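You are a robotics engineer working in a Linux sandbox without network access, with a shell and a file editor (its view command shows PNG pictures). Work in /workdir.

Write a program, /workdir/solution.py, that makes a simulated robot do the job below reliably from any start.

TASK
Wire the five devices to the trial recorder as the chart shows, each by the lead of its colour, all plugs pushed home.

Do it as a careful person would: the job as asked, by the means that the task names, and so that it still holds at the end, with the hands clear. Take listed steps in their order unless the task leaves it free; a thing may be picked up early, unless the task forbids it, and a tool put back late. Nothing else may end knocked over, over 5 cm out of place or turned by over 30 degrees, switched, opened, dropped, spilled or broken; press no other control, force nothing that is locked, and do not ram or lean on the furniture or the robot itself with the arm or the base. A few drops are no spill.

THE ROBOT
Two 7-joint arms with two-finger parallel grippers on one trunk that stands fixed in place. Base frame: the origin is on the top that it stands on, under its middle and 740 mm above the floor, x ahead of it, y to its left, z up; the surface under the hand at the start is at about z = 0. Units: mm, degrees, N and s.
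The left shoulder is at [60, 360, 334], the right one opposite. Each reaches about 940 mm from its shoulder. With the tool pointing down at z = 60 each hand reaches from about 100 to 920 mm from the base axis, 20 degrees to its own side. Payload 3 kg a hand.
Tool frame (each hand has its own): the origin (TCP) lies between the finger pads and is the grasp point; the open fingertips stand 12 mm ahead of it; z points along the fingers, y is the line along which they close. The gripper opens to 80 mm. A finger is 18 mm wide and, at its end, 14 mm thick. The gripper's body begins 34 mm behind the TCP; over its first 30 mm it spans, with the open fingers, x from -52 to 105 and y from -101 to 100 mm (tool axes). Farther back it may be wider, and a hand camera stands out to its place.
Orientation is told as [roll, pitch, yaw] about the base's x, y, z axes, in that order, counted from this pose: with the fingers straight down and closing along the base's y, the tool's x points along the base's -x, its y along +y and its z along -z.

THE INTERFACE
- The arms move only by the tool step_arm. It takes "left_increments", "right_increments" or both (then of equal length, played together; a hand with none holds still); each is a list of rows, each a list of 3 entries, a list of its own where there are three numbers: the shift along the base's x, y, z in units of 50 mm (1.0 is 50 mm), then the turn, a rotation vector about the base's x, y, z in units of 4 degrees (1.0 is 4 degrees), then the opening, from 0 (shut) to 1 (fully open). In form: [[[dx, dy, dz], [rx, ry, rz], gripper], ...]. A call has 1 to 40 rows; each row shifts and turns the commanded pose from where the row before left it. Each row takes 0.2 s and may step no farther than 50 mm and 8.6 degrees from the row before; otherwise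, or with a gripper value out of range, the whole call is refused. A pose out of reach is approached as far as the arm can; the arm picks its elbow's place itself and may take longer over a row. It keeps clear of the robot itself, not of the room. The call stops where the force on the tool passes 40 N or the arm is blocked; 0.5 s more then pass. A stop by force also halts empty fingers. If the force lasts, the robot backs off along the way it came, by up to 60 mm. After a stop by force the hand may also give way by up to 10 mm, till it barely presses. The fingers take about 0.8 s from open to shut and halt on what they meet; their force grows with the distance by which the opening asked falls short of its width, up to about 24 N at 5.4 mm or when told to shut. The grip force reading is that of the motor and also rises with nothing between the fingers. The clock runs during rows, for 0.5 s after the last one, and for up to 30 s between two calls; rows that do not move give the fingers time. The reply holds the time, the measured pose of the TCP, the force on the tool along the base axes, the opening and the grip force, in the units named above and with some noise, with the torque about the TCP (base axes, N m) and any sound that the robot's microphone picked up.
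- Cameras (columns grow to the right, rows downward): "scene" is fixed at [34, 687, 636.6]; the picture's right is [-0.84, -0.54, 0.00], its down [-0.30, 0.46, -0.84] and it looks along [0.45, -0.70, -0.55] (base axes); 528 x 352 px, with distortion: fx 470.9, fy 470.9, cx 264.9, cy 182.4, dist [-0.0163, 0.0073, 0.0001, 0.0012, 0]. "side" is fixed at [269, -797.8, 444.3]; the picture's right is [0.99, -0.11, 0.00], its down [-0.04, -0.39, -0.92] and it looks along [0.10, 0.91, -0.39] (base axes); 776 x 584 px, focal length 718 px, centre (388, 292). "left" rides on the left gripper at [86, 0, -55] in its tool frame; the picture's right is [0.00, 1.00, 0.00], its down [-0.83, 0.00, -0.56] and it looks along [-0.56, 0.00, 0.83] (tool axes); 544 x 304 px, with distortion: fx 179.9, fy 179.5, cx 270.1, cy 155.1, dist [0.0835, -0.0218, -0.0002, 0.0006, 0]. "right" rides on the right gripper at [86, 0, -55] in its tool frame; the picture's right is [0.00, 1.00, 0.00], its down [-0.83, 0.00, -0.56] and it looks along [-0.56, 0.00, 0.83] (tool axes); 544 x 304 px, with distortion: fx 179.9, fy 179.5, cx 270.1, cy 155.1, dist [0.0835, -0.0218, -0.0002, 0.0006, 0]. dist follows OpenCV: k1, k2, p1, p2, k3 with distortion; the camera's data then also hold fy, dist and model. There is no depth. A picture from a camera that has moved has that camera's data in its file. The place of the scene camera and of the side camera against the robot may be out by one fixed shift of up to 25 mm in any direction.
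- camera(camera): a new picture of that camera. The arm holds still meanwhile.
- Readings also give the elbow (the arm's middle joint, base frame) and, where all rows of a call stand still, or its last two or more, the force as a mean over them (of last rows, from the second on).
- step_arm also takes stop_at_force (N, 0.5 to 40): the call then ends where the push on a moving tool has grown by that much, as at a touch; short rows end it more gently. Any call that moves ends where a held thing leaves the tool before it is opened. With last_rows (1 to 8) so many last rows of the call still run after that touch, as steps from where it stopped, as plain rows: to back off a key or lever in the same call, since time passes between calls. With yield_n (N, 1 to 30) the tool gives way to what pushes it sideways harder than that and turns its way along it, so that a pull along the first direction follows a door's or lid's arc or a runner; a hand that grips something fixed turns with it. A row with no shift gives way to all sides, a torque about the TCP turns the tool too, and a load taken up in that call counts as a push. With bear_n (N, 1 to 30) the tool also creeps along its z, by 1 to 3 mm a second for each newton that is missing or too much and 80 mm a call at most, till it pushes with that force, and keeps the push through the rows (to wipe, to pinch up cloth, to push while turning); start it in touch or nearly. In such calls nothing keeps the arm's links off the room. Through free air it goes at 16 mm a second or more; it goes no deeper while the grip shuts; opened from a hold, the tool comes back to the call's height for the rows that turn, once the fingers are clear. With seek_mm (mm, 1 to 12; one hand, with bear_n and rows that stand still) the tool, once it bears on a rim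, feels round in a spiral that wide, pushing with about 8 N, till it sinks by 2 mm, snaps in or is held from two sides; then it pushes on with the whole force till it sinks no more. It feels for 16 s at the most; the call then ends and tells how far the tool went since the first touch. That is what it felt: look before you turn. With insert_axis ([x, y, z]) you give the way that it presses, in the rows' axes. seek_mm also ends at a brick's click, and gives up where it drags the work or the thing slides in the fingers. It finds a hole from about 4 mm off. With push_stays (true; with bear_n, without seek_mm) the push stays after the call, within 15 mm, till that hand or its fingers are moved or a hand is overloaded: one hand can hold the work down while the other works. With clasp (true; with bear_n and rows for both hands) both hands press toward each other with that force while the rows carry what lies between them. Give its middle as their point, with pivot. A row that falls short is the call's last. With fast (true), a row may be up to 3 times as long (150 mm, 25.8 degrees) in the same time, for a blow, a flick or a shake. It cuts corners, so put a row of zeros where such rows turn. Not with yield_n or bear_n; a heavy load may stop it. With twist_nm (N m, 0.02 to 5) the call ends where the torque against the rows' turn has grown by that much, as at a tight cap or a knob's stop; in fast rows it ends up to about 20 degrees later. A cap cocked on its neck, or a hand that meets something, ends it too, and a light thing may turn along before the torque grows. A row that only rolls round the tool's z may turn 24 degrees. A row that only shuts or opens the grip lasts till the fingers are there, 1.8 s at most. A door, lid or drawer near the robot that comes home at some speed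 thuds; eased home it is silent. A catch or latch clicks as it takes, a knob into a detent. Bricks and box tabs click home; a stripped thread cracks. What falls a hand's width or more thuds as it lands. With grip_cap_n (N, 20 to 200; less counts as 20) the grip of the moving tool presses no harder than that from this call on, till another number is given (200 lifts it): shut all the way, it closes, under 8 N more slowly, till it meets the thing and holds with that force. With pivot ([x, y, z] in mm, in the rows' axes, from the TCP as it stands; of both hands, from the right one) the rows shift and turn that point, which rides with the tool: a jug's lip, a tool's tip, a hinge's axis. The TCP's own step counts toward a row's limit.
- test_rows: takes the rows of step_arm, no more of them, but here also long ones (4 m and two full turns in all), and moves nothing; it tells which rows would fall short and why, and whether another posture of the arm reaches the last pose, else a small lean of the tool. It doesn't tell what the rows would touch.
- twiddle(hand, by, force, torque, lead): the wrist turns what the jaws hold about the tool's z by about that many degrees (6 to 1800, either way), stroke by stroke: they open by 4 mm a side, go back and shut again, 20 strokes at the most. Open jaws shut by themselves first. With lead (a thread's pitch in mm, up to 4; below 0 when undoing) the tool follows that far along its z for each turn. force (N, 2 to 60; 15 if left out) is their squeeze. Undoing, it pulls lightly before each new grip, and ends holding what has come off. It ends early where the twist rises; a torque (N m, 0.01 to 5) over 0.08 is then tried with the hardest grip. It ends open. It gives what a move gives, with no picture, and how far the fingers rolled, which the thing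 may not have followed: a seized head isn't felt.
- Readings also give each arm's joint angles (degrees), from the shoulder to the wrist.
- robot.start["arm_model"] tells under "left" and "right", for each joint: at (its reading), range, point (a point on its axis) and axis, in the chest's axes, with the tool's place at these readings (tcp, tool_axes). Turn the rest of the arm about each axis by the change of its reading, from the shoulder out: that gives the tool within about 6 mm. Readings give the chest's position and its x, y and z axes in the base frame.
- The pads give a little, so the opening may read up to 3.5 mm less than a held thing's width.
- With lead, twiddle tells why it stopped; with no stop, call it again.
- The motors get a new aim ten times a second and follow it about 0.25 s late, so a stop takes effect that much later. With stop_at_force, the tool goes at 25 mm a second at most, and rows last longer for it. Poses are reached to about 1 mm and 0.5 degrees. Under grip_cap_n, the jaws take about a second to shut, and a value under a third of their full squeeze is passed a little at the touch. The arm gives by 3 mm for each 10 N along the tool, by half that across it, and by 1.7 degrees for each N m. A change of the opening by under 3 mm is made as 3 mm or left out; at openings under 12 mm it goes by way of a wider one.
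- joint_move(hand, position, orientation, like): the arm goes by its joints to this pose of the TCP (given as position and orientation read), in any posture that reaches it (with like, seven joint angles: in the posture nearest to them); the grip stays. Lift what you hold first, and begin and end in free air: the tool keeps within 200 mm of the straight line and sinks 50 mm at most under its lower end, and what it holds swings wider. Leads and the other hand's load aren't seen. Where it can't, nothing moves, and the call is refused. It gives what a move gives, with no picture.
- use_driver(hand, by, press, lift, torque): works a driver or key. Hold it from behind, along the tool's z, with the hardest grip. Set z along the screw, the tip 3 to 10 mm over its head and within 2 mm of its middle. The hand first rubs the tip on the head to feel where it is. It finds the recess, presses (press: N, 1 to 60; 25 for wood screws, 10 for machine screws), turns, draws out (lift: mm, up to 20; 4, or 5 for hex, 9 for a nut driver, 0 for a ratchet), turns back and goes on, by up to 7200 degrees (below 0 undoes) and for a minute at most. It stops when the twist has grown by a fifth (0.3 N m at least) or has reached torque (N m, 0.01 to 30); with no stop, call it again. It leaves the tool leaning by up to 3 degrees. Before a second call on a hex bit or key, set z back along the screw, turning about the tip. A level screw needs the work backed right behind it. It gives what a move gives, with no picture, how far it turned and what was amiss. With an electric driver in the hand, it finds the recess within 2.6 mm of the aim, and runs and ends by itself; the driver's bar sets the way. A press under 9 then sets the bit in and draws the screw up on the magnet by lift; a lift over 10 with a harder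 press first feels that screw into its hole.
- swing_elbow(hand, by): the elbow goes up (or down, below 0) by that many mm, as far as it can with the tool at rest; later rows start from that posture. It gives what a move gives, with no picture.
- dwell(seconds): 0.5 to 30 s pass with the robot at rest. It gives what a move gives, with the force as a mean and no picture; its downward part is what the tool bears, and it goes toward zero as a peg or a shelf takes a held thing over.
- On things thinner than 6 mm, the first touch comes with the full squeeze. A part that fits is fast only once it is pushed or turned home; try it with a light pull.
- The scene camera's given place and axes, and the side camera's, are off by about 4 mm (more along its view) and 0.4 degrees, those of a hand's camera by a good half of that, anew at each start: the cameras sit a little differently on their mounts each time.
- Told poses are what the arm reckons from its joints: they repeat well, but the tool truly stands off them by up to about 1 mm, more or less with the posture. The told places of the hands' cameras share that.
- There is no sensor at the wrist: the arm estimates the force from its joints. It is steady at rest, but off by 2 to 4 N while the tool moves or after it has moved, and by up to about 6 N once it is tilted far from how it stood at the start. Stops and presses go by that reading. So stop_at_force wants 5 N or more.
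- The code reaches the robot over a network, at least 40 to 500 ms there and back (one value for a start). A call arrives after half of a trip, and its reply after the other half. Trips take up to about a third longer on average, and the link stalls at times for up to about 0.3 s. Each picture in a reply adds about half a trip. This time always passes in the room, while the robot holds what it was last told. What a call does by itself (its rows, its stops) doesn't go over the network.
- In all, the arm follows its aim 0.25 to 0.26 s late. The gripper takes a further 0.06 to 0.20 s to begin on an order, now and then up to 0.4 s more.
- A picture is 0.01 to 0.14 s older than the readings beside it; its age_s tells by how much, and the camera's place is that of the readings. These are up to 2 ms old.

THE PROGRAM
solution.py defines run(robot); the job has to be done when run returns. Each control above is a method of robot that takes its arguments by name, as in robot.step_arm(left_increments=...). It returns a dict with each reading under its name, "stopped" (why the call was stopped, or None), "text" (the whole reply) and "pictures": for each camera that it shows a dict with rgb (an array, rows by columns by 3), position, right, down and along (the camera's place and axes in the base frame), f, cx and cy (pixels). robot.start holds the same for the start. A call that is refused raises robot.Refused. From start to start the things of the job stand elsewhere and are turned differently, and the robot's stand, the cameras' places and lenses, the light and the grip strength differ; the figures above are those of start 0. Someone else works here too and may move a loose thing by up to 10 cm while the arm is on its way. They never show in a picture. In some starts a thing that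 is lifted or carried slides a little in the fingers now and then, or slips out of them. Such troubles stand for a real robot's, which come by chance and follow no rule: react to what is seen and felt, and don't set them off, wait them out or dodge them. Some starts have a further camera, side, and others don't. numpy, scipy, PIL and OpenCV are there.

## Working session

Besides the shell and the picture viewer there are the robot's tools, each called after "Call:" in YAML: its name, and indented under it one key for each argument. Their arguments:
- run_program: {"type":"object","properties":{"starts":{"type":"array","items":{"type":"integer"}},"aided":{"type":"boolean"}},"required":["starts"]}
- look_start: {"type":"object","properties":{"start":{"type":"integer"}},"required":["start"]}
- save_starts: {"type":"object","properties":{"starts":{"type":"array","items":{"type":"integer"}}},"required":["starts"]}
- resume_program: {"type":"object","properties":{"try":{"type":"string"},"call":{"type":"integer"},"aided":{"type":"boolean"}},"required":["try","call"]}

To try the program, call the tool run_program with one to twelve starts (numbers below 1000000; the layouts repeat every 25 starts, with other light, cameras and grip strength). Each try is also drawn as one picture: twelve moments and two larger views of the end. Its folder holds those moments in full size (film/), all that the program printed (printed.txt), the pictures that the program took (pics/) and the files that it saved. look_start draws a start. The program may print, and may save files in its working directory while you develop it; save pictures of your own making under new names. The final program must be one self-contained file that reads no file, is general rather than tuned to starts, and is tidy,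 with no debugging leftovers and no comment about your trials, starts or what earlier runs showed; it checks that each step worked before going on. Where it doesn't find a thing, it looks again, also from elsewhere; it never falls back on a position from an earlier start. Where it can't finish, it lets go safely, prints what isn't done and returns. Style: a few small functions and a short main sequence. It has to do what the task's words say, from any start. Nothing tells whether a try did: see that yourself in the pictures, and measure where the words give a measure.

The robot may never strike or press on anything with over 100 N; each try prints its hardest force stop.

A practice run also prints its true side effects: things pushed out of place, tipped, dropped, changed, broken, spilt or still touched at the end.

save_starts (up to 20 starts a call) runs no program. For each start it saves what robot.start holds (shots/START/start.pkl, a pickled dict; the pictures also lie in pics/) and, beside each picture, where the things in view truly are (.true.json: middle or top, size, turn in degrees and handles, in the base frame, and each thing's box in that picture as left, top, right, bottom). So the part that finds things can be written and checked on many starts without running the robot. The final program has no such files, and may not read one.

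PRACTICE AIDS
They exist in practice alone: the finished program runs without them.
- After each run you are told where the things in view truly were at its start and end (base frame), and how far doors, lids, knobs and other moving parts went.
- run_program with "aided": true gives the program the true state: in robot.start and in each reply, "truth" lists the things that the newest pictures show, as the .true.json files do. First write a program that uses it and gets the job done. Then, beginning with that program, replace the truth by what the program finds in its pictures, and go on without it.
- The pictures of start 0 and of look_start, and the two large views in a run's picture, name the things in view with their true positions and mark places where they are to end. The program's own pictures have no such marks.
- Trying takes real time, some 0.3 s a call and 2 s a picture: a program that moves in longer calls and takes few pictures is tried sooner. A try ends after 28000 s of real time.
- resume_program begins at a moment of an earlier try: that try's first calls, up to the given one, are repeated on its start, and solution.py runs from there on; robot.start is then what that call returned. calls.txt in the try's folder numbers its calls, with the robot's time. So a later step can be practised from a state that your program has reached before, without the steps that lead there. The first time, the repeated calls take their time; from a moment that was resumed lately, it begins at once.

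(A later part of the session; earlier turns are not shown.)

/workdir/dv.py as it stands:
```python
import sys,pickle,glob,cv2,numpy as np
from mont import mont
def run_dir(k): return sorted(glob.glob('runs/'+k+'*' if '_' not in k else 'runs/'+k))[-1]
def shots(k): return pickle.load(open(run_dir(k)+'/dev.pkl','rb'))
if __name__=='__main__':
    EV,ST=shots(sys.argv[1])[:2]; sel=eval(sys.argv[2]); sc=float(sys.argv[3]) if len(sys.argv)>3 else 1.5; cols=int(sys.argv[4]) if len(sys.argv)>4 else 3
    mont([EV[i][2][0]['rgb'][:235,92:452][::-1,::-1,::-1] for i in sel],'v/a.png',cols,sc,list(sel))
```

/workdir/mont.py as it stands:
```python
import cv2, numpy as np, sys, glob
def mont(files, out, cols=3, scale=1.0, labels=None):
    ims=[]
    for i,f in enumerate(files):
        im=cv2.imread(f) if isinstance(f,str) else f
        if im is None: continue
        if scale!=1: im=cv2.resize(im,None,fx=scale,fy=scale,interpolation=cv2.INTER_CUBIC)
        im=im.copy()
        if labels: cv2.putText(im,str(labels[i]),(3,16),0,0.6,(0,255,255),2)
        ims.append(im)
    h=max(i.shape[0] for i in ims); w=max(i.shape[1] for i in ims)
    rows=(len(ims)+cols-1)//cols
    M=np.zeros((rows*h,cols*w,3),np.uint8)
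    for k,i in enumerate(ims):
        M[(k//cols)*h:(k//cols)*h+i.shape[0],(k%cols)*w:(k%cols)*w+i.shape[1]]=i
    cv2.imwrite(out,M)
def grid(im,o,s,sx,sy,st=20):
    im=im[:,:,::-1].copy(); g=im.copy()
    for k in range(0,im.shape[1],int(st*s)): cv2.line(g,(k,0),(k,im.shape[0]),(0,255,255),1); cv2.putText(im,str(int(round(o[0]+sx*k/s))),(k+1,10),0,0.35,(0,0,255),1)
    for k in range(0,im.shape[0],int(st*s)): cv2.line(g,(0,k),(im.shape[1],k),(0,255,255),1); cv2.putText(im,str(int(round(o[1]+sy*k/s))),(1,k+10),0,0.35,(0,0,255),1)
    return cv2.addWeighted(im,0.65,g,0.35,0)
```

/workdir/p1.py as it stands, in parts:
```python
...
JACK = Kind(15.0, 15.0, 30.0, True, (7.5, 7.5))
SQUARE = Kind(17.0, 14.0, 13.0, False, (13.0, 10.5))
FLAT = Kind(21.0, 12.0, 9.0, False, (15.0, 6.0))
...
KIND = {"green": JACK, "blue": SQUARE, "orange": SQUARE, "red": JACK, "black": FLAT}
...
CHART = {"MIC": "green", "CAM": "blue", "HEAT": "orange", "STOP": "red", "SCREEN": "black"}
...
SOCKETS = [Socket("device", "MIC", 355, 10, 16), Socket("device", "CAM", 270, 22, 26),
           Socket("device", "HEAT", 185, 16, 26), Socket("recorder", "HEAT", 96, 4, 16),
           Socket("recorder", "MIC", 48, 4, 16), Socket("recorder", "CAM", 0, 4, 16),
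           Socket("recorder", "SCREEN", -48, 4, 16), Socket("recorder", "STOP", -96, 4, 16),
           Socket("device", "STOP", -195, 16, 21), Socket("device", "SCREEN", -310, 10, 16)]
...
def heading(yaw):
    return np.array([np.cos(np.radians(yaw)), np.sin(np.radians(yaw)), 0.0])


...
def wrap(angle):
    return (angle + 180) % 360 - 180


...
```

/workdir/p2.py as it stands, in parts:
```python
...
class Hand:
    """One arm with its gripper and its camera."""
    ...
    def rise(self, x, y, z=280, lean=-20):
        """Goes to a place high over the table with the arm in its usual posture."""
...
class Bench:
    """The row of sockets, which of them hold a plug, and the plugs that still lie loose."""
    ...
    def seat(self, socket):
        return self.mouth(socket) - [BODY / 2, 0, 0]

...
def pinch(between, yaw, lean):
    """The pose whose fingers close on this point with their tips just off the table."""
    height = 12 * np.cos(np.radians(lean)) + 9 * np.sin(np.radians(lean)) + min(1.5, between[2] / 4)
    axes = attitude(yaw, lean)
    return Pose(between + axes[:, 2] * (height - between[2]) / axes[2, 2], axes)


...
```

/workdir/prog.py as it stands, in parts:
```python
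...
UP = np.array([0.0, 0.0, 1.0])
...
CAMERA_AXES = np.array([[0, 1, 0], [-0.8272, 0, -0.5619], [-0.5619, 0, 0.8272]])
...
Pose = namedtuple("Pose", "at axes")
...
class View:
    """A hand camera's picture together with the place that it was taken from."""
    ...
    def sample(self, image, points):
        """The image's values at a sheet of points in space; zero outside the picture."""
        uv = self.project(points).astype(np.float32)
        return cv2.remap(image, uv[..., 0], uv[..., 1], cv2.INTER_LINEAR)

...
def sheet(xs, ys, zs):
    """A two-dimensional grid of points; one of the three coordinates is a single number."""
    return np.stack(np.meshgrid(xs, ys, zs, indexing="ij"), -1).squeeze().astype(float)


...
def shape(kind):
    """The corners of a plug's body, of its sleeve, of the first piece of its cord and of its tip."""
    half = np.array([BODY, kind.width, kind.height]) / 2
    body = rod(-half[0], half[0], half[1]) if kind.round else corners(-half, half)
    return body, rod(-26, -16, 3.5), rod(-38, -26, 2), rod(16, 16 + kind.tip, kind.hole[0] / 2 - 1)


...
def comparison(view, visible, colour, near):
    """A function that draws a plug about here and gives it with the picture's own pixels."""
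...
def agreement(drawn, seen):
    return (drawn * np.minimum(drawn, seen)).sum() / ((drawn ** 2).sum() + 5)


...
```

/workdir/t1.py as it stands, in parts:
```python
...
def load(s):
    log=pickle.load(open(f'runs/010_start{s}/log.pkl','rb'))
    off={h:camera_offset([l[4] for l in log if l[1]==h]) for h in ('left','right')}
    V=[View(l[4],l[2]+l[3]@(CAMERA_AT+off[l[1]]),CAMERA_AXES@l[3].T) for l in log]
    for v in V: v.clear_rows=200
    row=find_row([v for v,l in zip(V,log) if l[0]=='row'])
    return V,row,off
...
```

```bash
cd /workdir && python sm.py '013_start*' | cut -c1-170
```

```text
== runs/013_start0
ROW [509.55525288 -0.54809784 0. ] ['(-0.0,-0.6,9.6)', '(0.1,1.4,-1.6)']
  ok: recSTOP devSCREEN recSCREEN devSTOP devCAM recCAM devHEAT recHEAT
p40 h8/8 AIMFAIL l gre (368,118) yaw19 hold94
p43 h8/8 AIMFAIL l gre (368,118) yaw19 hold104
p46 h8/8 AIMFAIL l gre (368,118) yaw19 hold114
p49 h8/8 l gre (366,114) y15 s0 l6 h84 c.01 None w2.9 lay(332,50)
p52 h8/8 l gre (330,78) y35 s0 l6 h54 c.00 None w3.1 lay(340,26)
  ok: devMIC
p59 h9/9 r gre (352,182) y18 s0 l6 h94 c.00 None w2.9 lay(328,232)
p62 h9/9 r gre (318,191) y-61 s-12 l10 h26 c.03 recMIC w13.7 ok POP !the_force_on_t(434,-11,140)
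p66 h7/7 l ora (463,143) y30 s-25 l6 h54 c.00 None w2.9 !the_force_on_t(381,104,45) lay(348,114)
p69 h7/7 l ora (377,106) y59 s0 l6 h54 c.00 None w2.9 !the_force_on_t(294,104,13) lay(334,104)
  ok: recHEAT
p76 h8/8 AIMFAIL r bla (507,-321) yaw-3 hold74
p79 h8/8 AIMFAIL r bla (508,-321) yaw-3 hold84
p82 h8/8 AIMFAIL r bla (508,-321) yaw-2 hold94
p85 h8/8 AIMFAIL r bla (507,-321) yaw-3 hold144
p88 h7/8 !the_force_on_t(461,47,40) PRESS recorder MIC True
== runs/013_start1
ROW [5.09876341e+02 4.97918038e+01 1.42108547e-14] ['(-1.5,0.0,2.8)', '(0.9,-0.3,-2.5)']
  ok: recMIC devMIC devHEAT recHEAT
p24 h4/4 r blu (329,275) y24 s0 l6 h54 c.00 None w2.7 lay(268,246)
  ok: recCAM
p31 h5/5 l blu (288,250) y88 s0 l22 h26 c.00 devCAM w16.0 !the_arm_was_bl(382,286,73) !the_arm_was_bl(382,286,73) NOTIN lay(290,264)
p35 h5/5 l blu (281,272) y60 s0 l22 h26 c.00 devCAM NOTAKE
  ok: recSTOP devSTOP
p46 h7/7 l blu (281,272) y60 s0 l22 h26 c.00 devCAM NOTAKE
p49 h7/7 r bla (342,-51) y-22 s0 l6 h74 c.00 None w2.5 lay(374,10)
  ok: recSCREEN
p56 h8/8 r bla (337,-104) y-35 s0 l6 h94 c.00 None w2.4 lay(364,-184)
p59 h8/8 l blu (280,272) y57 s0 l22 h26 c.00 devCAM NOTAKE
p62 h8/8 r bla (345,-134) y-24 s0 l6 h104 c.00 None w2.4 lay(390,-204)
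p65 h8/8 AIMFAIL r bla (369,-127) yaw-5 hold124
p68 h8/8 AIMFAIL r bla (368,-127) yaw-5 hold114
p71 h8/8 r bla (371,-124) y-5 s0 l6 h144 c.00 None w2.7 lay(394,-196)
p74 h8/8 r bla (373,-116) y34 s0 l6 h84 c.00 None w2.7 lay(394,-194)
p77 h8/8 r bla (368,-102) y61 s0 l6 h74 c.00 None w2.2 !the_force_on_t(335,-188,15) lay(394,-188)
p80 h8/8 r bla (365,-111) y68 s0 l6 h74 c.00 None w2.7 lay(392,-188)
p83 h8/8 r bla (365,-116) y73 s0 l6 h64 c.00 None w2.4 !the_force_on_t(344,-189,16) lay(394,-190)
p86 h8/8 r bla (366,-105) y81 s0 l6 h64 c.00 None w2.5 !the_force_on_t(344,-184,13) lay(394,-184)
== runs/013_start2
ROW [ 4.59065585e+02 -5.02864470e+01 1.42108547e-14] ['(0.8,-0.3,-0.5)', '(0.9,0.2,0.0)']
p8 h0/0 l blu (337,186) y5 s0 l22 h26 c.00 devCAM NOTAKE
  ok: recMIC devMIC devSTOP recSTOP recHEAT devHEAT
p35 h6/6 l blu (341,138) y4 s0 l6 h64 c.00 None !the_force_on_t(292,133,13) w2.2 lay(258,156)
  ok: recCAM
p42 h7/7 r blu (326,180) y-6 s0 l6 h54 c.00 None w2.5 lay(290,236)
p45 h7/7 l blu (274,252) y55 s0 l22 h26 c.00 devCAM NOTAKE
p48 h7/7 l blu (274,251) y55 s0 l22 h26 c.00 devCAM NOTAKE
p51 h7/7 l blu (274,252) y55 s0 l22 h26 c.00 devCAM NOTAKE
p54 h7/7 AIMFAIL l bla (333,-166) yaw7 hold114
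p57 h7/7 AIMFAIL l bla (333,-166) yaw7 hold124
p60 h7/7 AIMFAIL l bla (338,-214) yaw5 hold124
p63 h7/7 AIMFAIL l bla (333,-166) yaw7 hold134
p66 h7/7 AIMFAIL l bla (338,-214) yaw5 hold134
p69 h7/7 AIMFAIL l bla (333,-166) yaw6 hold144
p72 h7/7 AIMFAIL l bla (339,-215) yaw5 hold144
p75 h7/7 l blu (274,252) y55 s0 l22 h26 c.00 devCAM NOTAKE
p78 h7/7 AIMFAIL l bla (339,-213) yaw5 hold114
p81 h7/7 r blu (274,252) y56 s0 l10 h16 c.00 None w16.1 lay(278,252)
p84 h7/7 l blu (301,224) y36 s0 l22 h26 c.00 devCAM NOTAKE
== runs/013_start3
ROW [5.09872240e+02 2.60496586e-03 1.42108547e-14] ['(-0.0,-0.6,3.6)', '(-0.9,2.3,2.8)']
  ok: devSCREEN devHEAT recMIC devMIC recHEAT recSCREEN recSTOP devSTOP devCAM
p44 h9/9 r blu (343,187) y-24 s0 l6 h54 c.00 None w2.7 lay(314,228)
  ok: recCAM
p51 h10/10
== runs/013_start4
ROW [507.80835495 -50.77861733 0. ] ['(-0.5,2.2,-0.4)', '(1.0,-0.9,3.1)']
  ok: recSCREEN devHEAT recHEAT devCAM recCAM recSTOP devSTOP
p36 h7/7 l gre (331,80) y18 s0 l6 h74 c.00 None w2.9 lay(336,148)
  ok: devMIC
p43 h8/8 l gre (352,39) y-43 s0 l6 h84 c.00 None w3.2 !the_force_on_t(308,0,45) lay(378,-28)
p46 h8/8 AIMFAIL r bla (396,-221) yaw-42 hold124
p49 h8/8 AIMFAIL r bla (396,-221) yaw-41 hold134
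p52 h8/8 AIMFAIL r bla (396,-222) yaw-42 hold144
p55 h8/8 AIMFAIL r bla (397,-222) yaw-42 hold114
p58 h8/8 AIMFAIL r bla (397,-221) yaw-41 hold124
p61 h8/8 AIMFAIL r bla (396,-221) yaw-42 hold134
p64 h8/8 AIMFAIL r bla (396,-221) yaw-41 hold144
p67 h8/8 l gre (364,9) y-29 s25 l6 h144 c.00 None w3.2 !the_force_on_t(298,70,45) lay(380,-30)
p70 h8/8 l gre (381,26) y-15 s0 l6 h144 c.02 None w3.2 !the_force_on_t(286,81,44) lay(378,-28)
p73 h8/8 AIMFAIL l gre (373,79) yaw1 hold104
p76 h8/8 AIMFAIL l gre (375,79) yaw1 hold114
p79 h8/8 l gre (378,80) y1 s0 l6 h124 c.00 None w2.9 lay(348,142)
p82 h8/8 l gre (336,96) y-31 s0 l6 h54 c.00 None w2.9 lay(338,144)
  ok: recMIC
== runs/013_start5
ROW [ 5.10186504e+02 -4.61763915e-01 0.00000000e+00] ['(0.8,-0.8,-3.3)', '(-1.2,-0.7,3.4)']
  ok: recMIC recSCREEN devCAM recCAM recSTOP devSCREEN recHEAT devMIC
p40 h8/8 r red (410,-308) y-50 s0 l6 h84 c.07 None !the_force_on_t(366,-255,16) w0.0 NOTAKE
p43 h8/8 r red (409,-306) y-51 s0 l6 h94 c.09 None w0.0 NOTAKE
p46 h8/8 r red (413,-306) y-57 s12 l10 h16 c.11 None w13.6 !the_force_on_t(393,-332,17) lay(394,-332)
  ok: devSTOP
p53 h9/9 l ora (424,9) y-67 s0 l6 h104 c.03 None !the_force_on_t(395,92,19) NOTAKE
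p56 h9/9 l ora (424,10) y-68 s0 l6 h114 c.05 None NOTAKE
p59 h8/9 !the_force_on_t(463,95,40) PRESS recorder HEAT True
p61 h9/9 l ora (424,9) y-68 s0 l6 h114 c.03 None !the_force_on_t(390,101,18) NOTAKE
p64 h9/9 l ora (424,9) y-69 s28 l22 h16 c.18 None w16.4 !the_force_on_t(381,-11,17) lay(386,-12) POP !the_force_on_t(400,89,176)
p67 h8/8 AIMFAIL l ora (426,39) yaw-88 hold64
p70 h8/8 r blu (461,-15) y-51 s28 l27 h16 c.02 recCAM w16.4 POP NOSNAP
p74 h6/9 !the_force_on_t(459,-0,39) PRESS recorder CAM False
p76 h6/9 !the_force_on_t(462,-1,40) PRESS recorder CAM True
p78 h7/9 !the_force_on_t(461,269,40) PRESS device CAM True
p80 h8/9 PRESS recorder SCREEN False
p82 h8/9 PRESS recorder SCREEN False
== runs/013_start6
ROW [ 5.10027739e+02 -9.98889694e-01 1.42108547e-14] ['(3.1,-2.9,-1.7)', '(-1.1,-0.1,1.7)']
  ok: recHEAT devCAM recCAM
p20 h3/3 l ora (411,-32) y-23 s0 l16 h26 c.00 devHEAT w16.3 NOSNAP
p24 h3/4 !the_force_on_t(462,184,40) PRESS device HEAT True
  ok: devMIC recMIC
p34 h6/6 r bla (361,-106) y24 s0 l10 h16 c.01 recSCREEN w20.2 NOTIN lay(394,-80)
  ok: recSCREEN recSTOP devSTOP
p50 h9/9 r bla (484,-156) y-11 s0 l6 h74 c.00 None w2.9 lay(394,-240)
p53 h9/9 AIMFAIL r bla (366,-183) yaw-14 hold124
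p56 h9/9 AIMFAIL r bla (366,-183) yaw-14 hold134
p59 h9/9 AIMFAIL r bla (366,-184) yaw-14 hold144
p62 h9/9 AIMFAIL r bla (366,-184) yaw-14 hold124
p65 h9/9 AIMFAIL r bla (366,-183) yaw-14 hold134
p68 h9/9 AIMFAIL r bla (366,-183) yaw-14 hold144
p71 h9/9 r bla (359,-185) y-20 s0 l6 h144 c.00 None w2.6 lay(394,-254)
p74 h8/8 AIMFAIL r bla (504,-41) yaw11 hold84
p77 h8/8 r bla (396,-168) y47 s0 l6 h94 c.00 None w2.6 !the_force_on_t(315,-246,13) lay(394,-246)
p80 h8/8 AIMFAIL r bla (504,-41) yaw10 hold94
p83 h8/8 r bla (498,-45) y17 s0 l6 h84 c.00 None w0.0 NOTAKE
p86 h8/8 r bla (499,-46) y17 s0 l6 h94 c.00 None w0.0 NOTAKE
== runs/013_start7
ROW [ 5.10040162e+02 -6.28670229e-01 -1.42108547e-14] ['(-0.1,0.4,-2.8)', '(-1.6,-1.1,-3.8)']
  ok: recMIC recSCREEN devSCREEN recCAM devCAM
p28 h5/5 l red (380,-258) y5 s0 l6 h64 c.00 None w2.9 !the_force_on_t(346,-193,17) lay(394,-192)
  ok: recSTOP recHEAT devHEAT
p43 h8/8 r red (389,-298) y-50 s0 l6 h54 c.00 None w2.9 lay(362,-306)
p46 h8/8 r red (350,-324) y-58 s0 l16 h21 c.00 devSTOP NOTAKE
p49 h8/8 r red (350,-324) y-58 s0 l22 h26 c.00 devSTOP w13.7 NOTIN lay(354,-322)
  ok: devSTOP
p57 h9/9 l gre (450,203) y44 s0 l6 h64 c.27 None !the_force_on_t(415,170,20) NOTAKE
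p60 h9/9 l gre (451,197) y39 s-25 l6 h114 c.09 None w5.0 !the_force_on_t(357,164,16) !the_force_on_t(359,161,13) NOTAKE
p63 h9/9 l gre (456,181) y26 s0 l16 h26 c.31 None w13.7 !the_force_on_t(387,264,45) lay(394,312) POP
  ok: devCAM
p70 h9/9 l gre (408,208) y-12 s0 l6 h104 c.00 None w2.9 !the_force_on_t(288,262,43) lay(394,322)
p73 h9/9 l gre (360,183) y123 s-28 l10 h16 c.26 None w13.7 !the_force_on_t(349,134,45) lay(312,150) POP
p76 h6/7 !the_force_on_t(463,185,39) PRESS device HEAT True
p78 h7/7 l gre (401,160) y-33 s0 l10 h16 c.03 devMIC w13.7 !the_force_on_t(419,254,72) NOTIN !the_force_on_t(416,259,73) lay(394,322)
p81 h6/7 !the_force_on_t(460,184,40) PRESS device HEAT True
p83 h7/7 l gre (421,208) y-49 s0 l10 h26 c.00 devMIC w13.7 POP !the_force_on_t(394,267,67) NOTIN !the_force_on_t(395,270,67) lay(394,322) POP !the_force_on_t(400,251,94)
p86 h4/4 AIMFAIL l blu (475,2) yaw-33 hold26
== runs/013_start8
ROW [ 5.10346572e+02 -5.23674960e-01 1.42108547e-14] ['(-1.0,-2.2,-2.9)', '(0.5,0.4,-0.2)']
  ok: recSCREEN devSCREEN devSTOP devHEAT recHEAT
p28 h5/5 r blu (340,299) y33 s28 l10 h16 c.03 recCAM w16.2 NOSNAP
  ok: recCAM devCAM
p40 h7/7 l gre (390,162) y-47 s0 l6 h84 c.00 None w2.7 lay(354,246)
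p43 h7/7 l gre (354,223) y-19 s0 l6 h54 c.00 None w2.7 lay(356,268)
  ok: devMIC
p50 h8/8 r red (376,-121) y50 s0 l6 h84 c.00 None !the_force_on_t(333,-176,13) w3.0 lay(326,-70)
  ok: recSTOP
p57 h9/9 AIMFAIL r gre (362,132) yaw-28 hold104
p60 h9/9 r gre (362,132) y-31 s0 l6 h114 c.00 None NOTAKE
p63 h9/9 r gre (363,132) y-31 s0 l6 h94 c.01 None w3.0 !the_force_on_t(262,94,47) !the_force_on_t(269,112,13) lay(332,50)
p66 h9/9 l gre (330,86) y-35 s0 l6 h94 c.00 None w3.0 !the_force_on_t(257,102,45) lay(330,36)
p69 h9/9 r gre (322,88) y-41 s0 l6 h94 c.00 None w2.7 !the_force_on_t(257,99,46) !the_force_on_t(257,105,13) lay(334,38)
  ok: recMIC
p76 h10/10
== runs/013_start9
ROW [ 5.09309485e+02 -5.03993752e-01 -1.42108547e-14] ['(-1.0,-0.7,-2.6)', '(-1.6,0.9,2.9)']
  ok: recSCREEN recSTOP devSCREEN devCAM devSTOP devHEAT recHEAT recCAM
p40 h8/8 r gre (350,113) y-20 s0 l6 h104 c.00 None w2.8 lay(350,48)
p43 h8/8 l gre (354,60) y3 s0 l6 h54 c.00 None w2.8 lay(362,26)
  ok: recMIC
p50 h9/9 l gre (366,151) y-5 s-25 l6 h124 c.01 None w3.1 lay(350,222)
p53 h9/9 AIMFAIL r gre (344,179) yaw8 hold104
p56 h9/9 AIMFAIL r gre (343,179) yaw10 hold94
p59 h9/9 AIMFAIL r gre (344,179) yaw9 hold114
p62 h9/9 r gre (344,181) y12 s0 l6 h124 c.00 None !the_force_on_t(239,150,13) w3.2 lay(360,252)
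p65 h9/9 l gre (354,218) y14 s0 l10 h26 c.01 devMIC w13.8 NOTIN lay(360,246)
  ok: devMIC
p73 h10/10
== runs/013_start10
ROW [ 5.09161743e+02 -3.68921809e-01 1.42108547e-14] ['(-0.8,-1.4,-3.6)', '(2.2,0.1,2.3)']
  ok: recMIC devMIC devSTOP recHEAT devHEAT recSTOP
p32 h6/6 l blu (338,260) y29 s0 l6 h64 c.00 None w2.2 lay(326,212)
  ok: devCAM recCAM
p43 h8/8 r bla (339,-134) y-66 s0 l6 h54 c.00 None w2.2 lay(360,-82)
  ok: recSCREEN
p50 h9/9 l bla (438,112) y-7 s0 l10 h16 c.31 None w20.1 !the_force_on_t(397,83,44) lay(388,48) !the_force_on_t(413,115,114)
p53 h8/9 !the_force_on_t(462,48,39) PRESS recorder MIC True
p55 h9/9 AIMFAIL l bla (402,111) yaw1 hold124
p58 h9/9 AIMFAIL l bla (403,111) yaw-0 hold134
p61 h9/9 AIMFAIL l bla (403,111) yaw2 hold144
p64 h9/9 AIMFAIL l bla (403,111) yaw1 hold124
p67 h9/9 AIMFAIL l bla (403,111) yaw1 hold134
p70 h9/9 AIMFAIL l bla (403,112) yaw2 hold144
p73 h9/9 AIMFAIL l bla (403,111) yaw1 hold114
p78 h9/9 l bla (402,113) y2 s0 l10 h16 c.38 None w20.1 !the_force_on_t(382,112,21) NOTAKE
p81 h9/9 AIMFAIL l bla (394,110) yaw10 hold144
p84 h9/9 AIMFAIL l bla (395,111) yaw10 hold144
p87 h9/9 AIMFAIL l bla (395,110) yaw9 hold114
== runs/013_start11
ROW [5.10960425e+02 5.02366735e+01 1.42108547e-14] ['(1.5,0.0,-4.6)', '(0.1,-0.7,0.6)']
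  ok: recSCREEN recHEAT devSTOP recSTOP devHEAT recCAM
p32 h6/6 l blu (429,279) y47 s0 l6 h54 c.00 None w2.3 lay(396,296)
p35 h5/5 l blu (376,327) y71 s0 l22 h26 c.00 devCAM w13.3 NOTAKE
p38 h5/5 l blu (376,325) y68 s0 l22 h26 c.00 devCAM w13.3 NOTAKE
p41 h5/5 l blu (379,325) y68 s0 l22 h26 c.00 devCAM w13.3 NOTAKE
p44 h5/5 AIMFAIL l blu (379,322) yaw69 hold26
p48 h5/5 r bla (376,-86) y-57 s0 l6 h64 c.00 None w2.7 lay(378,-166)
  ok: devSCREEN
p55 h6/6 AIMFAIL l gre (420,176) yaw-13 hold124
p58 h6/6 l blu (381,323) y65 s12 l22 h26 c.00 devCAM w13.7 NOTAKE
p61 h6/6 AIMFAIL l gre (420,176) yaw-13 hold114
p64 h6/6 AIMFAIL l gre (421,176) yaw-13 hold134
p67 h6/6 AIMFAIL l gre (420,176) yaw-13 hold144
p70 h6/6 l blu (379,322) y70 s12 l27 h26 c.00 devCAM w13.3 NOTAKE
p73 h6/6 l blu (377,322) y73 s0 l10 h16 c.00 None w13.3 NOTAKE
p76 h6/6 l blu (378,323) y68 s0 l6 h54 c.00 None w5.1 lay(382,324)
p79 h6/6 l blu (327,342) y76 s0 l22 h26 c.00 devCAM w13.3 NOTAKE
p82 h6/6 l blu (329,341) y77 s0 l22 h26 c.00 devCAM w13.3 NOTAKE
p85 h6/6 l blu (329,341) y77 s0 l22 h26 c.00 devCAM w13.3 NOTAKE
```

View /workdir/start0/pics/000_side.png

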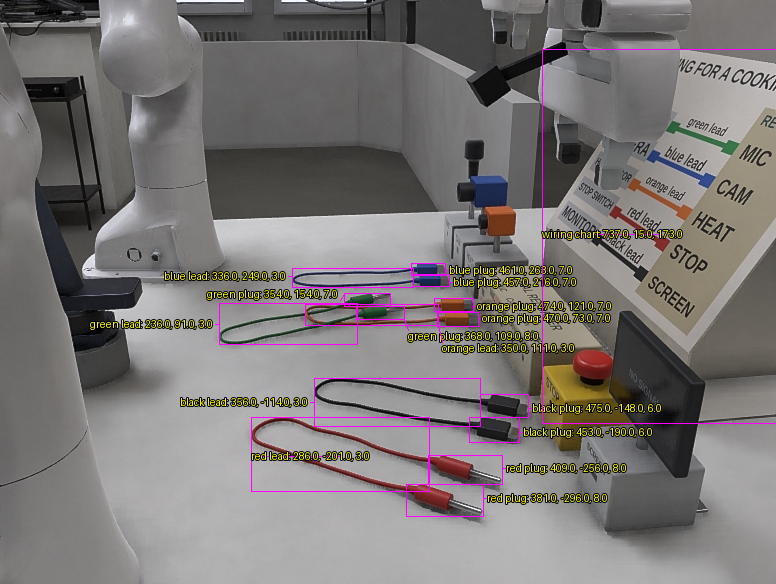

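```bash
cd /workdir && python - <<'E'
import json,glob
d=json.load(open(sorted(glob.glob('shots/0/pics/*side.true.json'))[0]))
print(type(d)); 
for t in (d if isinstance(d,list) else d.get('things',d))[:30]: print({k:v for k,v in t.items() if k!='box'})
E
ls runs/013_start3 runs/013_start3/film | head -40; cat t2.py | head -30
```

```text
<class 'dict'>
{'name': 'green lead', 'centre': [236.0, 91.0, 3.0], 'corners': [[322.0, 142.0, 7.0], [154.0, 82.0, 2.0], [164.0, 49.0, 2.0], [336.0, 98.0, 9.0]], 'top_z': 9.0}
{'name': 'green plug', 'centre': [354.0, 154.0, 7.0], 'size': [15.0, 15.0, 72.0], 'yaw': -71.0, 'tilt': 90, 'foot_top_z': [-1.0, 16.0]}
{'name': 'green plug', 'centre': [368.0, 109.0, 8.0], 'size': [15.0, 15.0, 72.0], 'yaw': -72.0, 'tilt': 88, 'foot_top_z': [-1.0, 17.0]}
{'name': 'blue lead', 'centre': [336.0, 249.0, 3.0], 'corners': [[255.0, 272.0, 2.0], [251.0, 243.0, 2.0], [432.0, 217.0, 7.0], [436.0, 265.0, 7.0]], 'top_z': 7.0}
{'name': 'blue plug', 'centre': [461.0, 263.0, 7.0], 'size': [17.0, 14.0, 55.0], 'yaw': -94.0, 'tilt': 90, 'foot_top_z': [0.0, 14.0]}
{'name': 'blue plug', 'centre': [457.0, 216.0, 7.0], 'size': [17.0, 14.0, 55.0], 'yaw': -94.0, 'tilt': 90, 'foot_top_z': [0.0, 14.0]}
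{'name': 'orange lead', 'centre': [350.0, 111.0, 3.0], 'corners': [[272.0, 138.0, 6.0], [271.0, 101.0, 4.0], [445.0, 76.0, 7.0], [448.0, 124.0, 7.0]], 'top_z': 7.0}
{'name': 'orange plug', 'centre': [474.0, 121.0, 7.0], 'size': [17.0, 14.0, 55.0], 'yaw': -96.0, 'tilt': 90, 'foot_top_z': [0.0, 14.0]}
{'name': 'orange plug', 'centre': [470.0, 73.0, 7.0], 'size': [17.0, 14.0, 55.0], 'yaw': -97.0, 'tilt': 90, 'foot_top_z': [0.0, 14.0]}
{'name': 'red lead', 'centre': [286.0, -201.0, 3.0], 'corners': [[232.0, -140.0, 2.0], [208.0, -168.0, 2.0], [353.0, -277.0, 7.0], [381.0, -237.0, 7.0]], 'top_z': 7.0}
{'name': 'red plug', 'centre': [409.0, -256.0, 8.0], 'size': [15.0, 15.0, 72.0], 'yaw': -124.0, 'tilt': 90, 'foot_top_z': [0.0, 15.0]}
{'name': 'red plug', 'centre': [381.0, -296.0, 8.0], 'size': [15.0, 15.0, 72.0], 'yaw': -124.0, 'tilt': 90, 'foot_top_z': [0.0, 15.0]}
{'name': 'black lead', 'centre': [356.0, -114.0, 3.0], 'corners': [[291.0, -65.0, 2.0], [274.0, -96.0, 2.0], [432.0, -180.0, 6.0], [454.0, -137.0, 6.0]], 'top_z': 6.0}
{'name': 'black plug', 'centre': [475.0, -148.0, 6.0], 'size': [21.0, 12.0, 51.0], 'yaw': -117.0, 'tilt': 90, 'foot_top_z': [0.0, 12.0]}
{'name': 'black plug', 'centre': [453.0, -190.0, 6.0], 'size': [21.0, 12.0, 51.0], 'yaw': -117.0, 'tilt': 90, 'foot_top_z': [0.0, 12.0]}
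{'name': 'wiring chart', 'centre': [737.0, 15.0, 173.0], 'size': [420.0, 194.0, 345.0], 'yaw': -89.0, 'tilt': 0, 'foot_top_z': [0.0, 345.0]}
runs/013_start3:
calls.txt
dev.pkl
dev.txt
film
film.png
pics
printed.txt
solution.py

runs/013_start3/film:
00_0s.png
01_25s.png
02_53s.png
03_84s.png
04_111s.png
05_138s.png
06_173s.png
07_219s.png
08_277s.png
09_347s.png
10_438s.png
11_530s.png
from p1 import *
import pickle,json,time,glob
D=pickle.load(open('views.pkl','rb'))
def truth(s):
    out={}
    for f in glob.glob(f'shots/{s}/pics/*.true.json'):
        for t in json.load(open(f))['things']:
            if t['name'].endswith('plug'):
                c=t['name'].split()[0]; yaw=t['yaw']+90
                out[(c,*t['centre'])]=(c,np.array(t['centre'])+heading(yaw)*({JACK:-10,SQUARE:-1.5,FLAT:.5}[KIND[c]]),yaw)
    return list(out.values())
if __name__=='__main__':
  for s,(V,row) in D.items():
    T=truth(s)
    for i in (0,1,5,9):
        v=V[i]; t0=time.time()
        vis=~v.cover([corners(*(FITTINGS[0]+row))]); vis[FINGER_ROW:]=False
        o=[]
        for c in KIND:
            for p in find_plugs(v,vis,c):
                t=min((t for t in T if t[0]==c),key=lambda t:np.linalg.norm(t[1]-p.at)); e=p.at-t[1]
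                if abs(p.at[1]-v.at[1])<(260 if i<2 else 130): o.append('%s%+.0f%+.0f/%+.0f(%.2f)'%(c[:3],e[0],e[1],wrap(p.yaw-t[2]),p.fit))
        print(s,i,'%.1fs'%(time.time()-t0),' '.join(o))
```

```bash
cd /workdir && cat > lay.py <<'E'
import json,glob,numpy as np,cv2
from p1 import *
COL=dict(green=(0,170,0),blue=(255,60,0),orange=(0,150,255),red=(0,0,220),black=(0,0,0))
def things(s):
    out={}
    for f in sorted(glob.glob(f'shots/{s}/pics/*.true.json')):
        for t in json.load(open(f))['things']: out[(t['name'],*t['centre'])]=t
    return list(out.values())
def layout(s):
    T=things(s); L={}
    for c in COL:
        P=[(np.array(t['centre'])+heading(t['yaw']+90)*({JACK:-10,SQUARE:-1.5,FLAT:.5}[KIND[c]]),wrap(t['yaw']+90)) for t in T if t['name']==c+' plug']
        le=[t for t in T if t['name']==c+' lead']
        L[c]=(P,le[0] if le else None)
    ch=[t for t in T if 'chart' in t['name']]
    return L,(ch[0]['centre'] if ch else None)
if __name__=='__main__':
    ims=[]
    for s in range(25):
        L,ch=layout(s); im=np.full((190,340,3),255,np.uint8)
        y0=round((ch[1])/50)*50; F=460 if ch[0]<715 else 510
        X=lambda p:(int(170-(p[1]-y0)*.4),int(15+(F-p[0])*.4))
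        for so in SOCKETS: cv2.rectangle(im,X((F+30,y0+so.along+10)),X((F,y0+so.along-10)),COL[CHART[so.label]],-1)
        cv2.line(im,(0,15),(340,15),(150,150,150))
        for c,(P,le) in L.items():
            for at,yaw in P:
                cv2.line(im,X(at-16*heading(yaw)),X(at+16*heading(yaw)),COL[c],5); cv2.line(im,X(at),X(at+(16+KIND[c].tip)*heading(yaw)),(120,120,120),2)
            if le:
                k=le['corners']; cv2.polylines(im,[np.array([X(p) for p in k])],True,COL[c],1)
        cv2.putText(im,'%d F%d y%d'%(s,F,y0),(4,184),0,.5,(0,0,0)); cv2.rectangle(im,(0,0),(339,189),(0,0,0)); ims.append(im)
        print(s,ch,end='; ')
    cv2.imwrite('v/a.png',np.vstack([np.hstack(ims[i:i+5]) for i in range(0,25,5)]))
E
python lay.py
```

```text
0 [737.0, 15.0, 173.0]; 1 [733.0, -17.0, 173.0]; 2 [689.0, -65.0, 173.0]; 3 [735.0, 73.0, 173.0]; 4 [730.0, -31.0, 173.0]; 5 [733.0, 24.0, 173.0]; 6 [726.0, 17.0, 173.0]; 7 [732.0, 52.0, 173.0]; 8 [727.0, 93.0, 173.0]; 9 [729.0, 41.0, 173.0]; 10 [736.0, 17.0, 173.0]; 11 [729.0, 43.0, 173.0]; 12 [728.0, 11.0, 173.0]; 13 [740.0, -109.0, 173.0]; 14 [730.0, -77.0, 173.0]; 15 [733.0, -45.0, 173.0]; 16 [730.0, -104.0, 173.0]; 17 [736.0, 44.0, 173.0]; 18 [733.0, 0.0, 173.0]; 19 [727.0, 68.0, 173.0]; 20 [736.0, 32.0, 173.0]; 21 [740.0, 26.0, 173.0]; 22 [730.0, 5.0, 173.0]; 23 [731.0, 10.0, 173.0]; 24 [737.0, 14.0, 173.0]; 
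```

View /workdir/v/a.png

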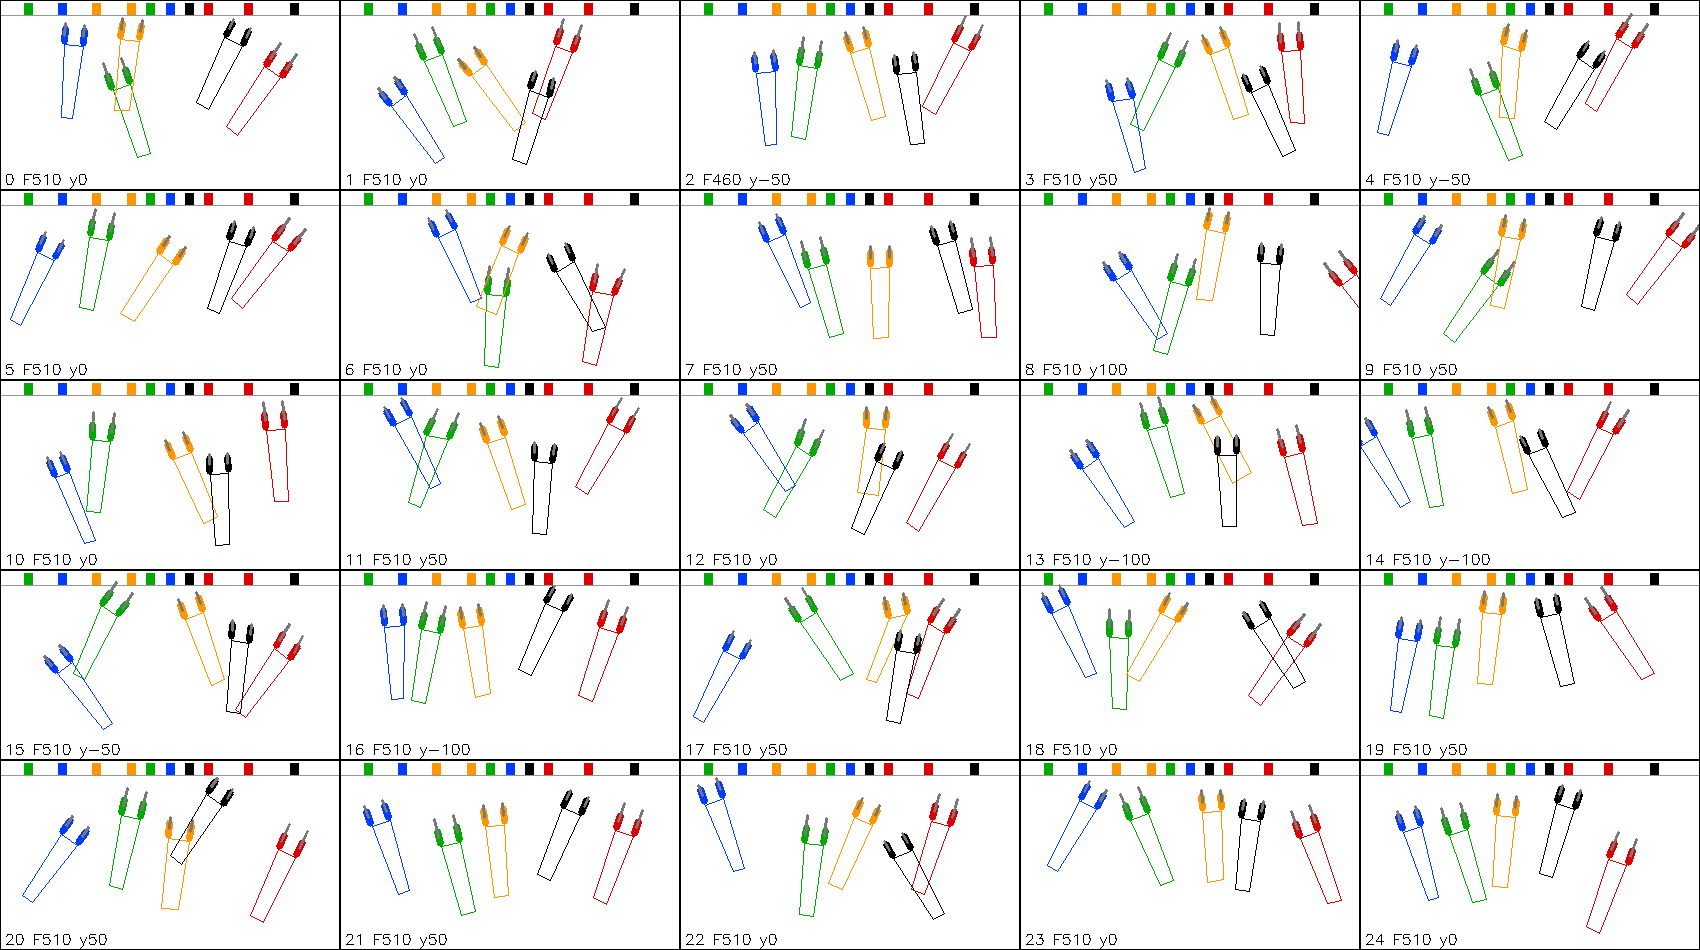

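```bash
cd /workdir && cat > top.py <<'E'
# orthographic top views of surveys: python top.py 013_start3:last 013_start9:40 ...
from prog import *
import sys
from dv import shots
def view(e):
    pic,at,axes=e[2]; return View(pic,at+axes@e[3],CAMERA_AXES@axes.T)
def top(EV,k,row,S=1.0,x0=160,half=430):
    G=sheet(np.arange(row[0]+10,x0,-1/S),np.arange(row[1]+half+20,row[1]-half+20,-1/S),8)
    V=[view(e) for e in EV[k:k+2]]; V.sort(key=lambda v:-v.at[1])
    a,b=[v.sample(v.rgb,G) for v in V]; m=(G[...,1]>(V[0].at[1]+V[1].at[1])/2)[...,None]
    a=a*(170/np.median(a.reshape(-1,3),0)); b=b*(170/np.median(b.reshape(-1,3),0))
    return np.ascontiguousarray(np.where(m,a,b).clip(0,255).astype(np.uint8)[...,::-1])
if __name__=='__main__':
    ims=[]; args=sys.argv[1:]; cols=2; S=.9
    if args[0].isdigit(): cols=int(args.pop(0)); S={1:1.4,2:.9,3:.62,4:.5}[cols]
    for a in args:
        run,ks=a.split(':'); EV,ST=shots(run)[:2]
        sel=[s for s in ST] if ks=='all' else [ST[-1] if k=='last' else [s for s in ST if s[0]<=int(k)][-1] for k in ks.split(',')]
        for st in sel:
            im=top(EV,st[0],st[1],S,st[1][0]-340); cv2.putText(im,'%s:%d'%(run.split('start')[-1],st[0]),(4,im.shape[0]-6),0,.55,(0,0,255),2); ims.append(im)
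    h=min(i.shape[0] for i in ims); w=min(i.shape[1] for i in ims); ims=[cv2.copyMakeBorder(i[:h,:w],1,1,1,1,0) for i in ims]
    while len(ims)%cols: ims.append(0*ims[0])
    cv2.imwrite('v/a.png',np.vstack([np.hstack(ims[i:i+cols]) for i in range(0,len(ims),cols)]))
E
python top.py 3 013_start3:all
```

```text
(no output)
```

View /workdir/v/a.png

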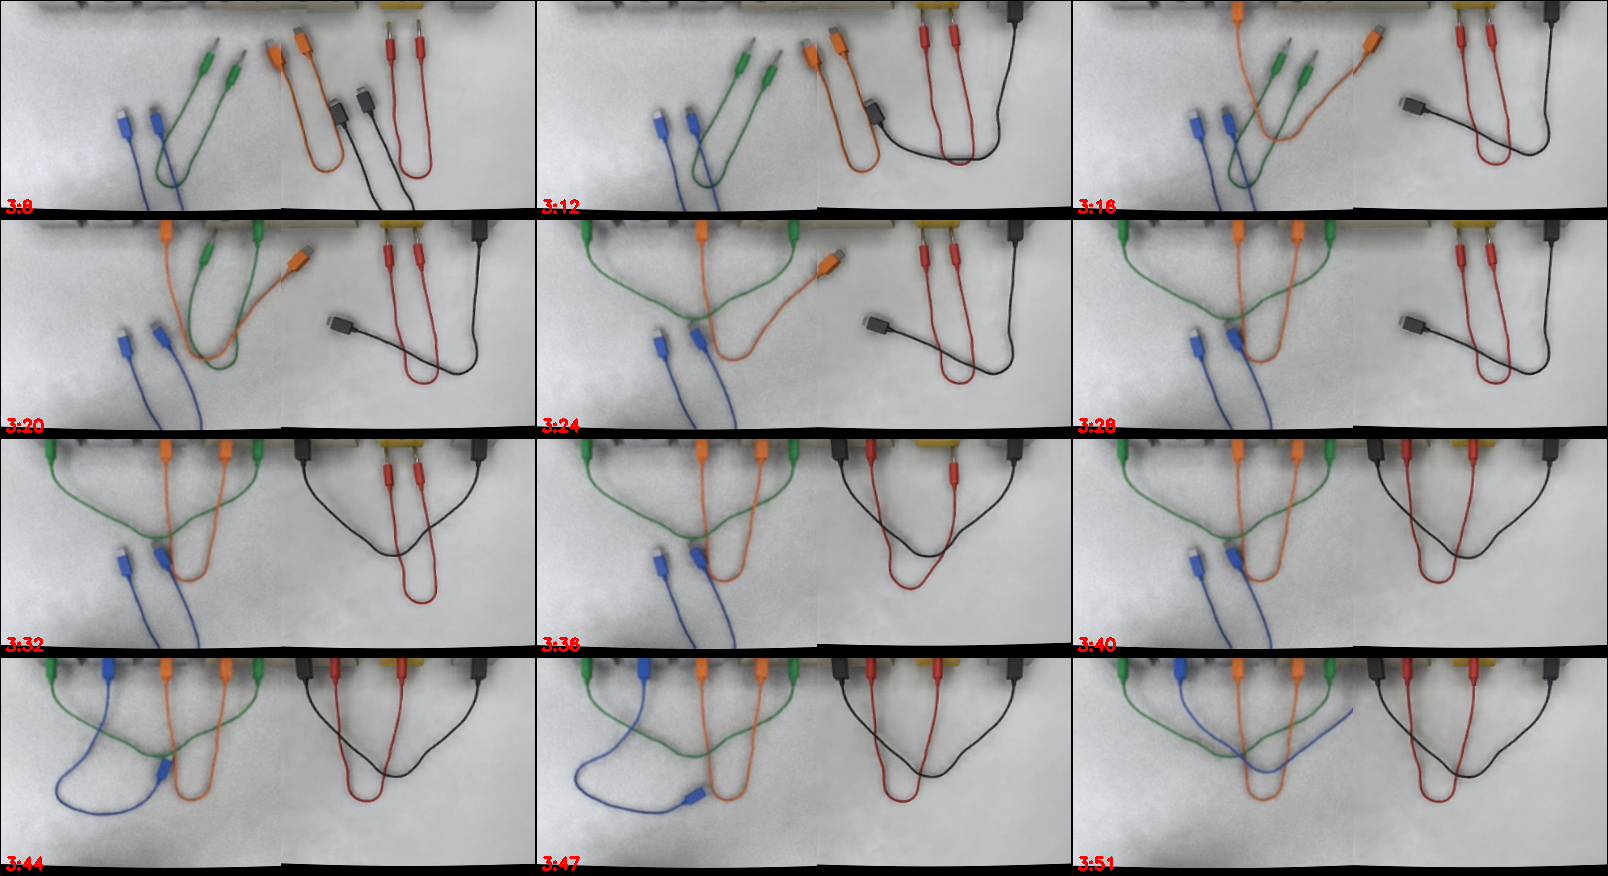

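```bash
cd /workdir && cat p1.py p2.py > solution.py && cat >> solution.py <<'E'
import pickle
def run(robot):
    h=Hand(robot,'left'); o=Hand(robot,'right'); o.rise(410,440,300); h.rise(410,190)
    out=[]
    for lean,yaw in product((6,22),(-70,0,70)):
        for y in (-150,0,100,200,300,400,500):
            for x in range(140,420,30):
                p=pinch(np.array([x,y,7.]),yaw,lean); q=Pose(p.at+60*UP,p.axes)
                rows=[[((q.at-h.at)/50).tolist(),(Rotation.from_matrix(q.axes@h.axes.T).as_rotvec(degrees=True)/4).tolist(),1],[[0,0,-1.2],[0,0,0],1]]
                t=robot.test_rows(left_increments=rows)['text']
                out.append((lean,yaw,x,y,np.linalg.norm(p.at-207*p.axes[:,2]-[60,360,334]),t))
    pickle.dump(out,open('reach.pkl','wb'))
E
cat > t4.py <<'E'
from prog import *
from dv import shots
from top import view
import glob
yes=[];no=[]
for s in range(12):
    EV,ST=shots('013_start%d'%s)[:2]
    for k,row,filled,home in ST[:12:2]:
        b=Bench(row); V=[view(e) for e in EV[k:k+2]]
        for i,so in enumerate(SOCKETS):
            v=min(V,key=lambda v:np.linalg.norm(v.at-b.seat(so))); seat=b.seat(so); outs=np.arange(-6,22,1.)
            draw=comparison(v,np.ones(v.rgb.shape[:2],bool),CHART[so.label],seat)
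            f=[agreement(*draw(seat-[o,0,0],0)) for o in outs]
            (yes if i in filled else no).append((round(max(f),2),s,k,i,outs[np.argmax(f)]))
for i in range(10):
    print(i,'yes',sorted(y[0] for y in yes if y[3]==i)[:5],'no',[(n[0],n[1],n[2],n[4]) for n in sorted((n for n in no if n[3]==i),reverse=True)[:3]])
E
python t4.py | sed 's/np.float64//g; s/[()]//g'
```

```text
0 yes [0.8, 0.82, 0.82, 0.82, 0.83] no [0.0, 11, 44, -6.0, 0.0, 11, 38, -6.0, 0.0, 11, 32, -6.0]
1 yes [0.84, 0.84, 0.86, 0.86, 0.87] no [0.08, 11, 16, 21.0, 0.08, 11, 8, 21.0, 0.08, 0, 24, 21.0]
2 yes [0.9, 0.92, 0.92, 0.92, 0.92] no [0.0, 11, 24, -6.0, 0.0, 11, 16, -6.0, 0.0, 11, 8, -6.0]
3 yes [0.88, 0.89, 0.93, 0.93, 0.93] no [0.08, 0, 32, 21.0, 0.08, 0, 24, 21.0, 0.08, 0, 16, 21.0]
4 yes [0.8, 0.8, 0.82, 0.83, 0.83] no [0.0, 11, 44, -6.0, 0.0, 11, 38, -6.0, 0.0, 11, 32, -6.0]
5 yes [0.81, 0.82, 0.83, 0.84, 0.84] no [0.33, 8, 32, 21.0, 0.0, 11, 24, -6.0, 0.0, 11, 16, -6.0]
6 yes [0.7, 0.71, 0.71, 0.72, 0.72] no [0.78, 11, 38, 0.0, 0.72, 11, 44, 1.0, 0.02, 3, 24, 0.0]
7 yes [0.87, 0.88, 0.88, 0.89, 0.89] no [0.0, 11, 16, -6.0, 0.0, 11, 8, -6.0, 0.0, 10, 24, -6.0]
8 yes [0.88, 0.9, 0.9, 0.9, 0.9] no [0.0, 11, 16, -6.0, 0.0, 11, 8, -6.0, 0.0, 10, 16, 21.0]
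9 yes [0.77, 0.78, 0.79, 0.79, 0.81] no [0.02, 9, 8, 21.0, 0.01, 8, 8, -6.0, 0.01, 2, 23, 21.0]
```

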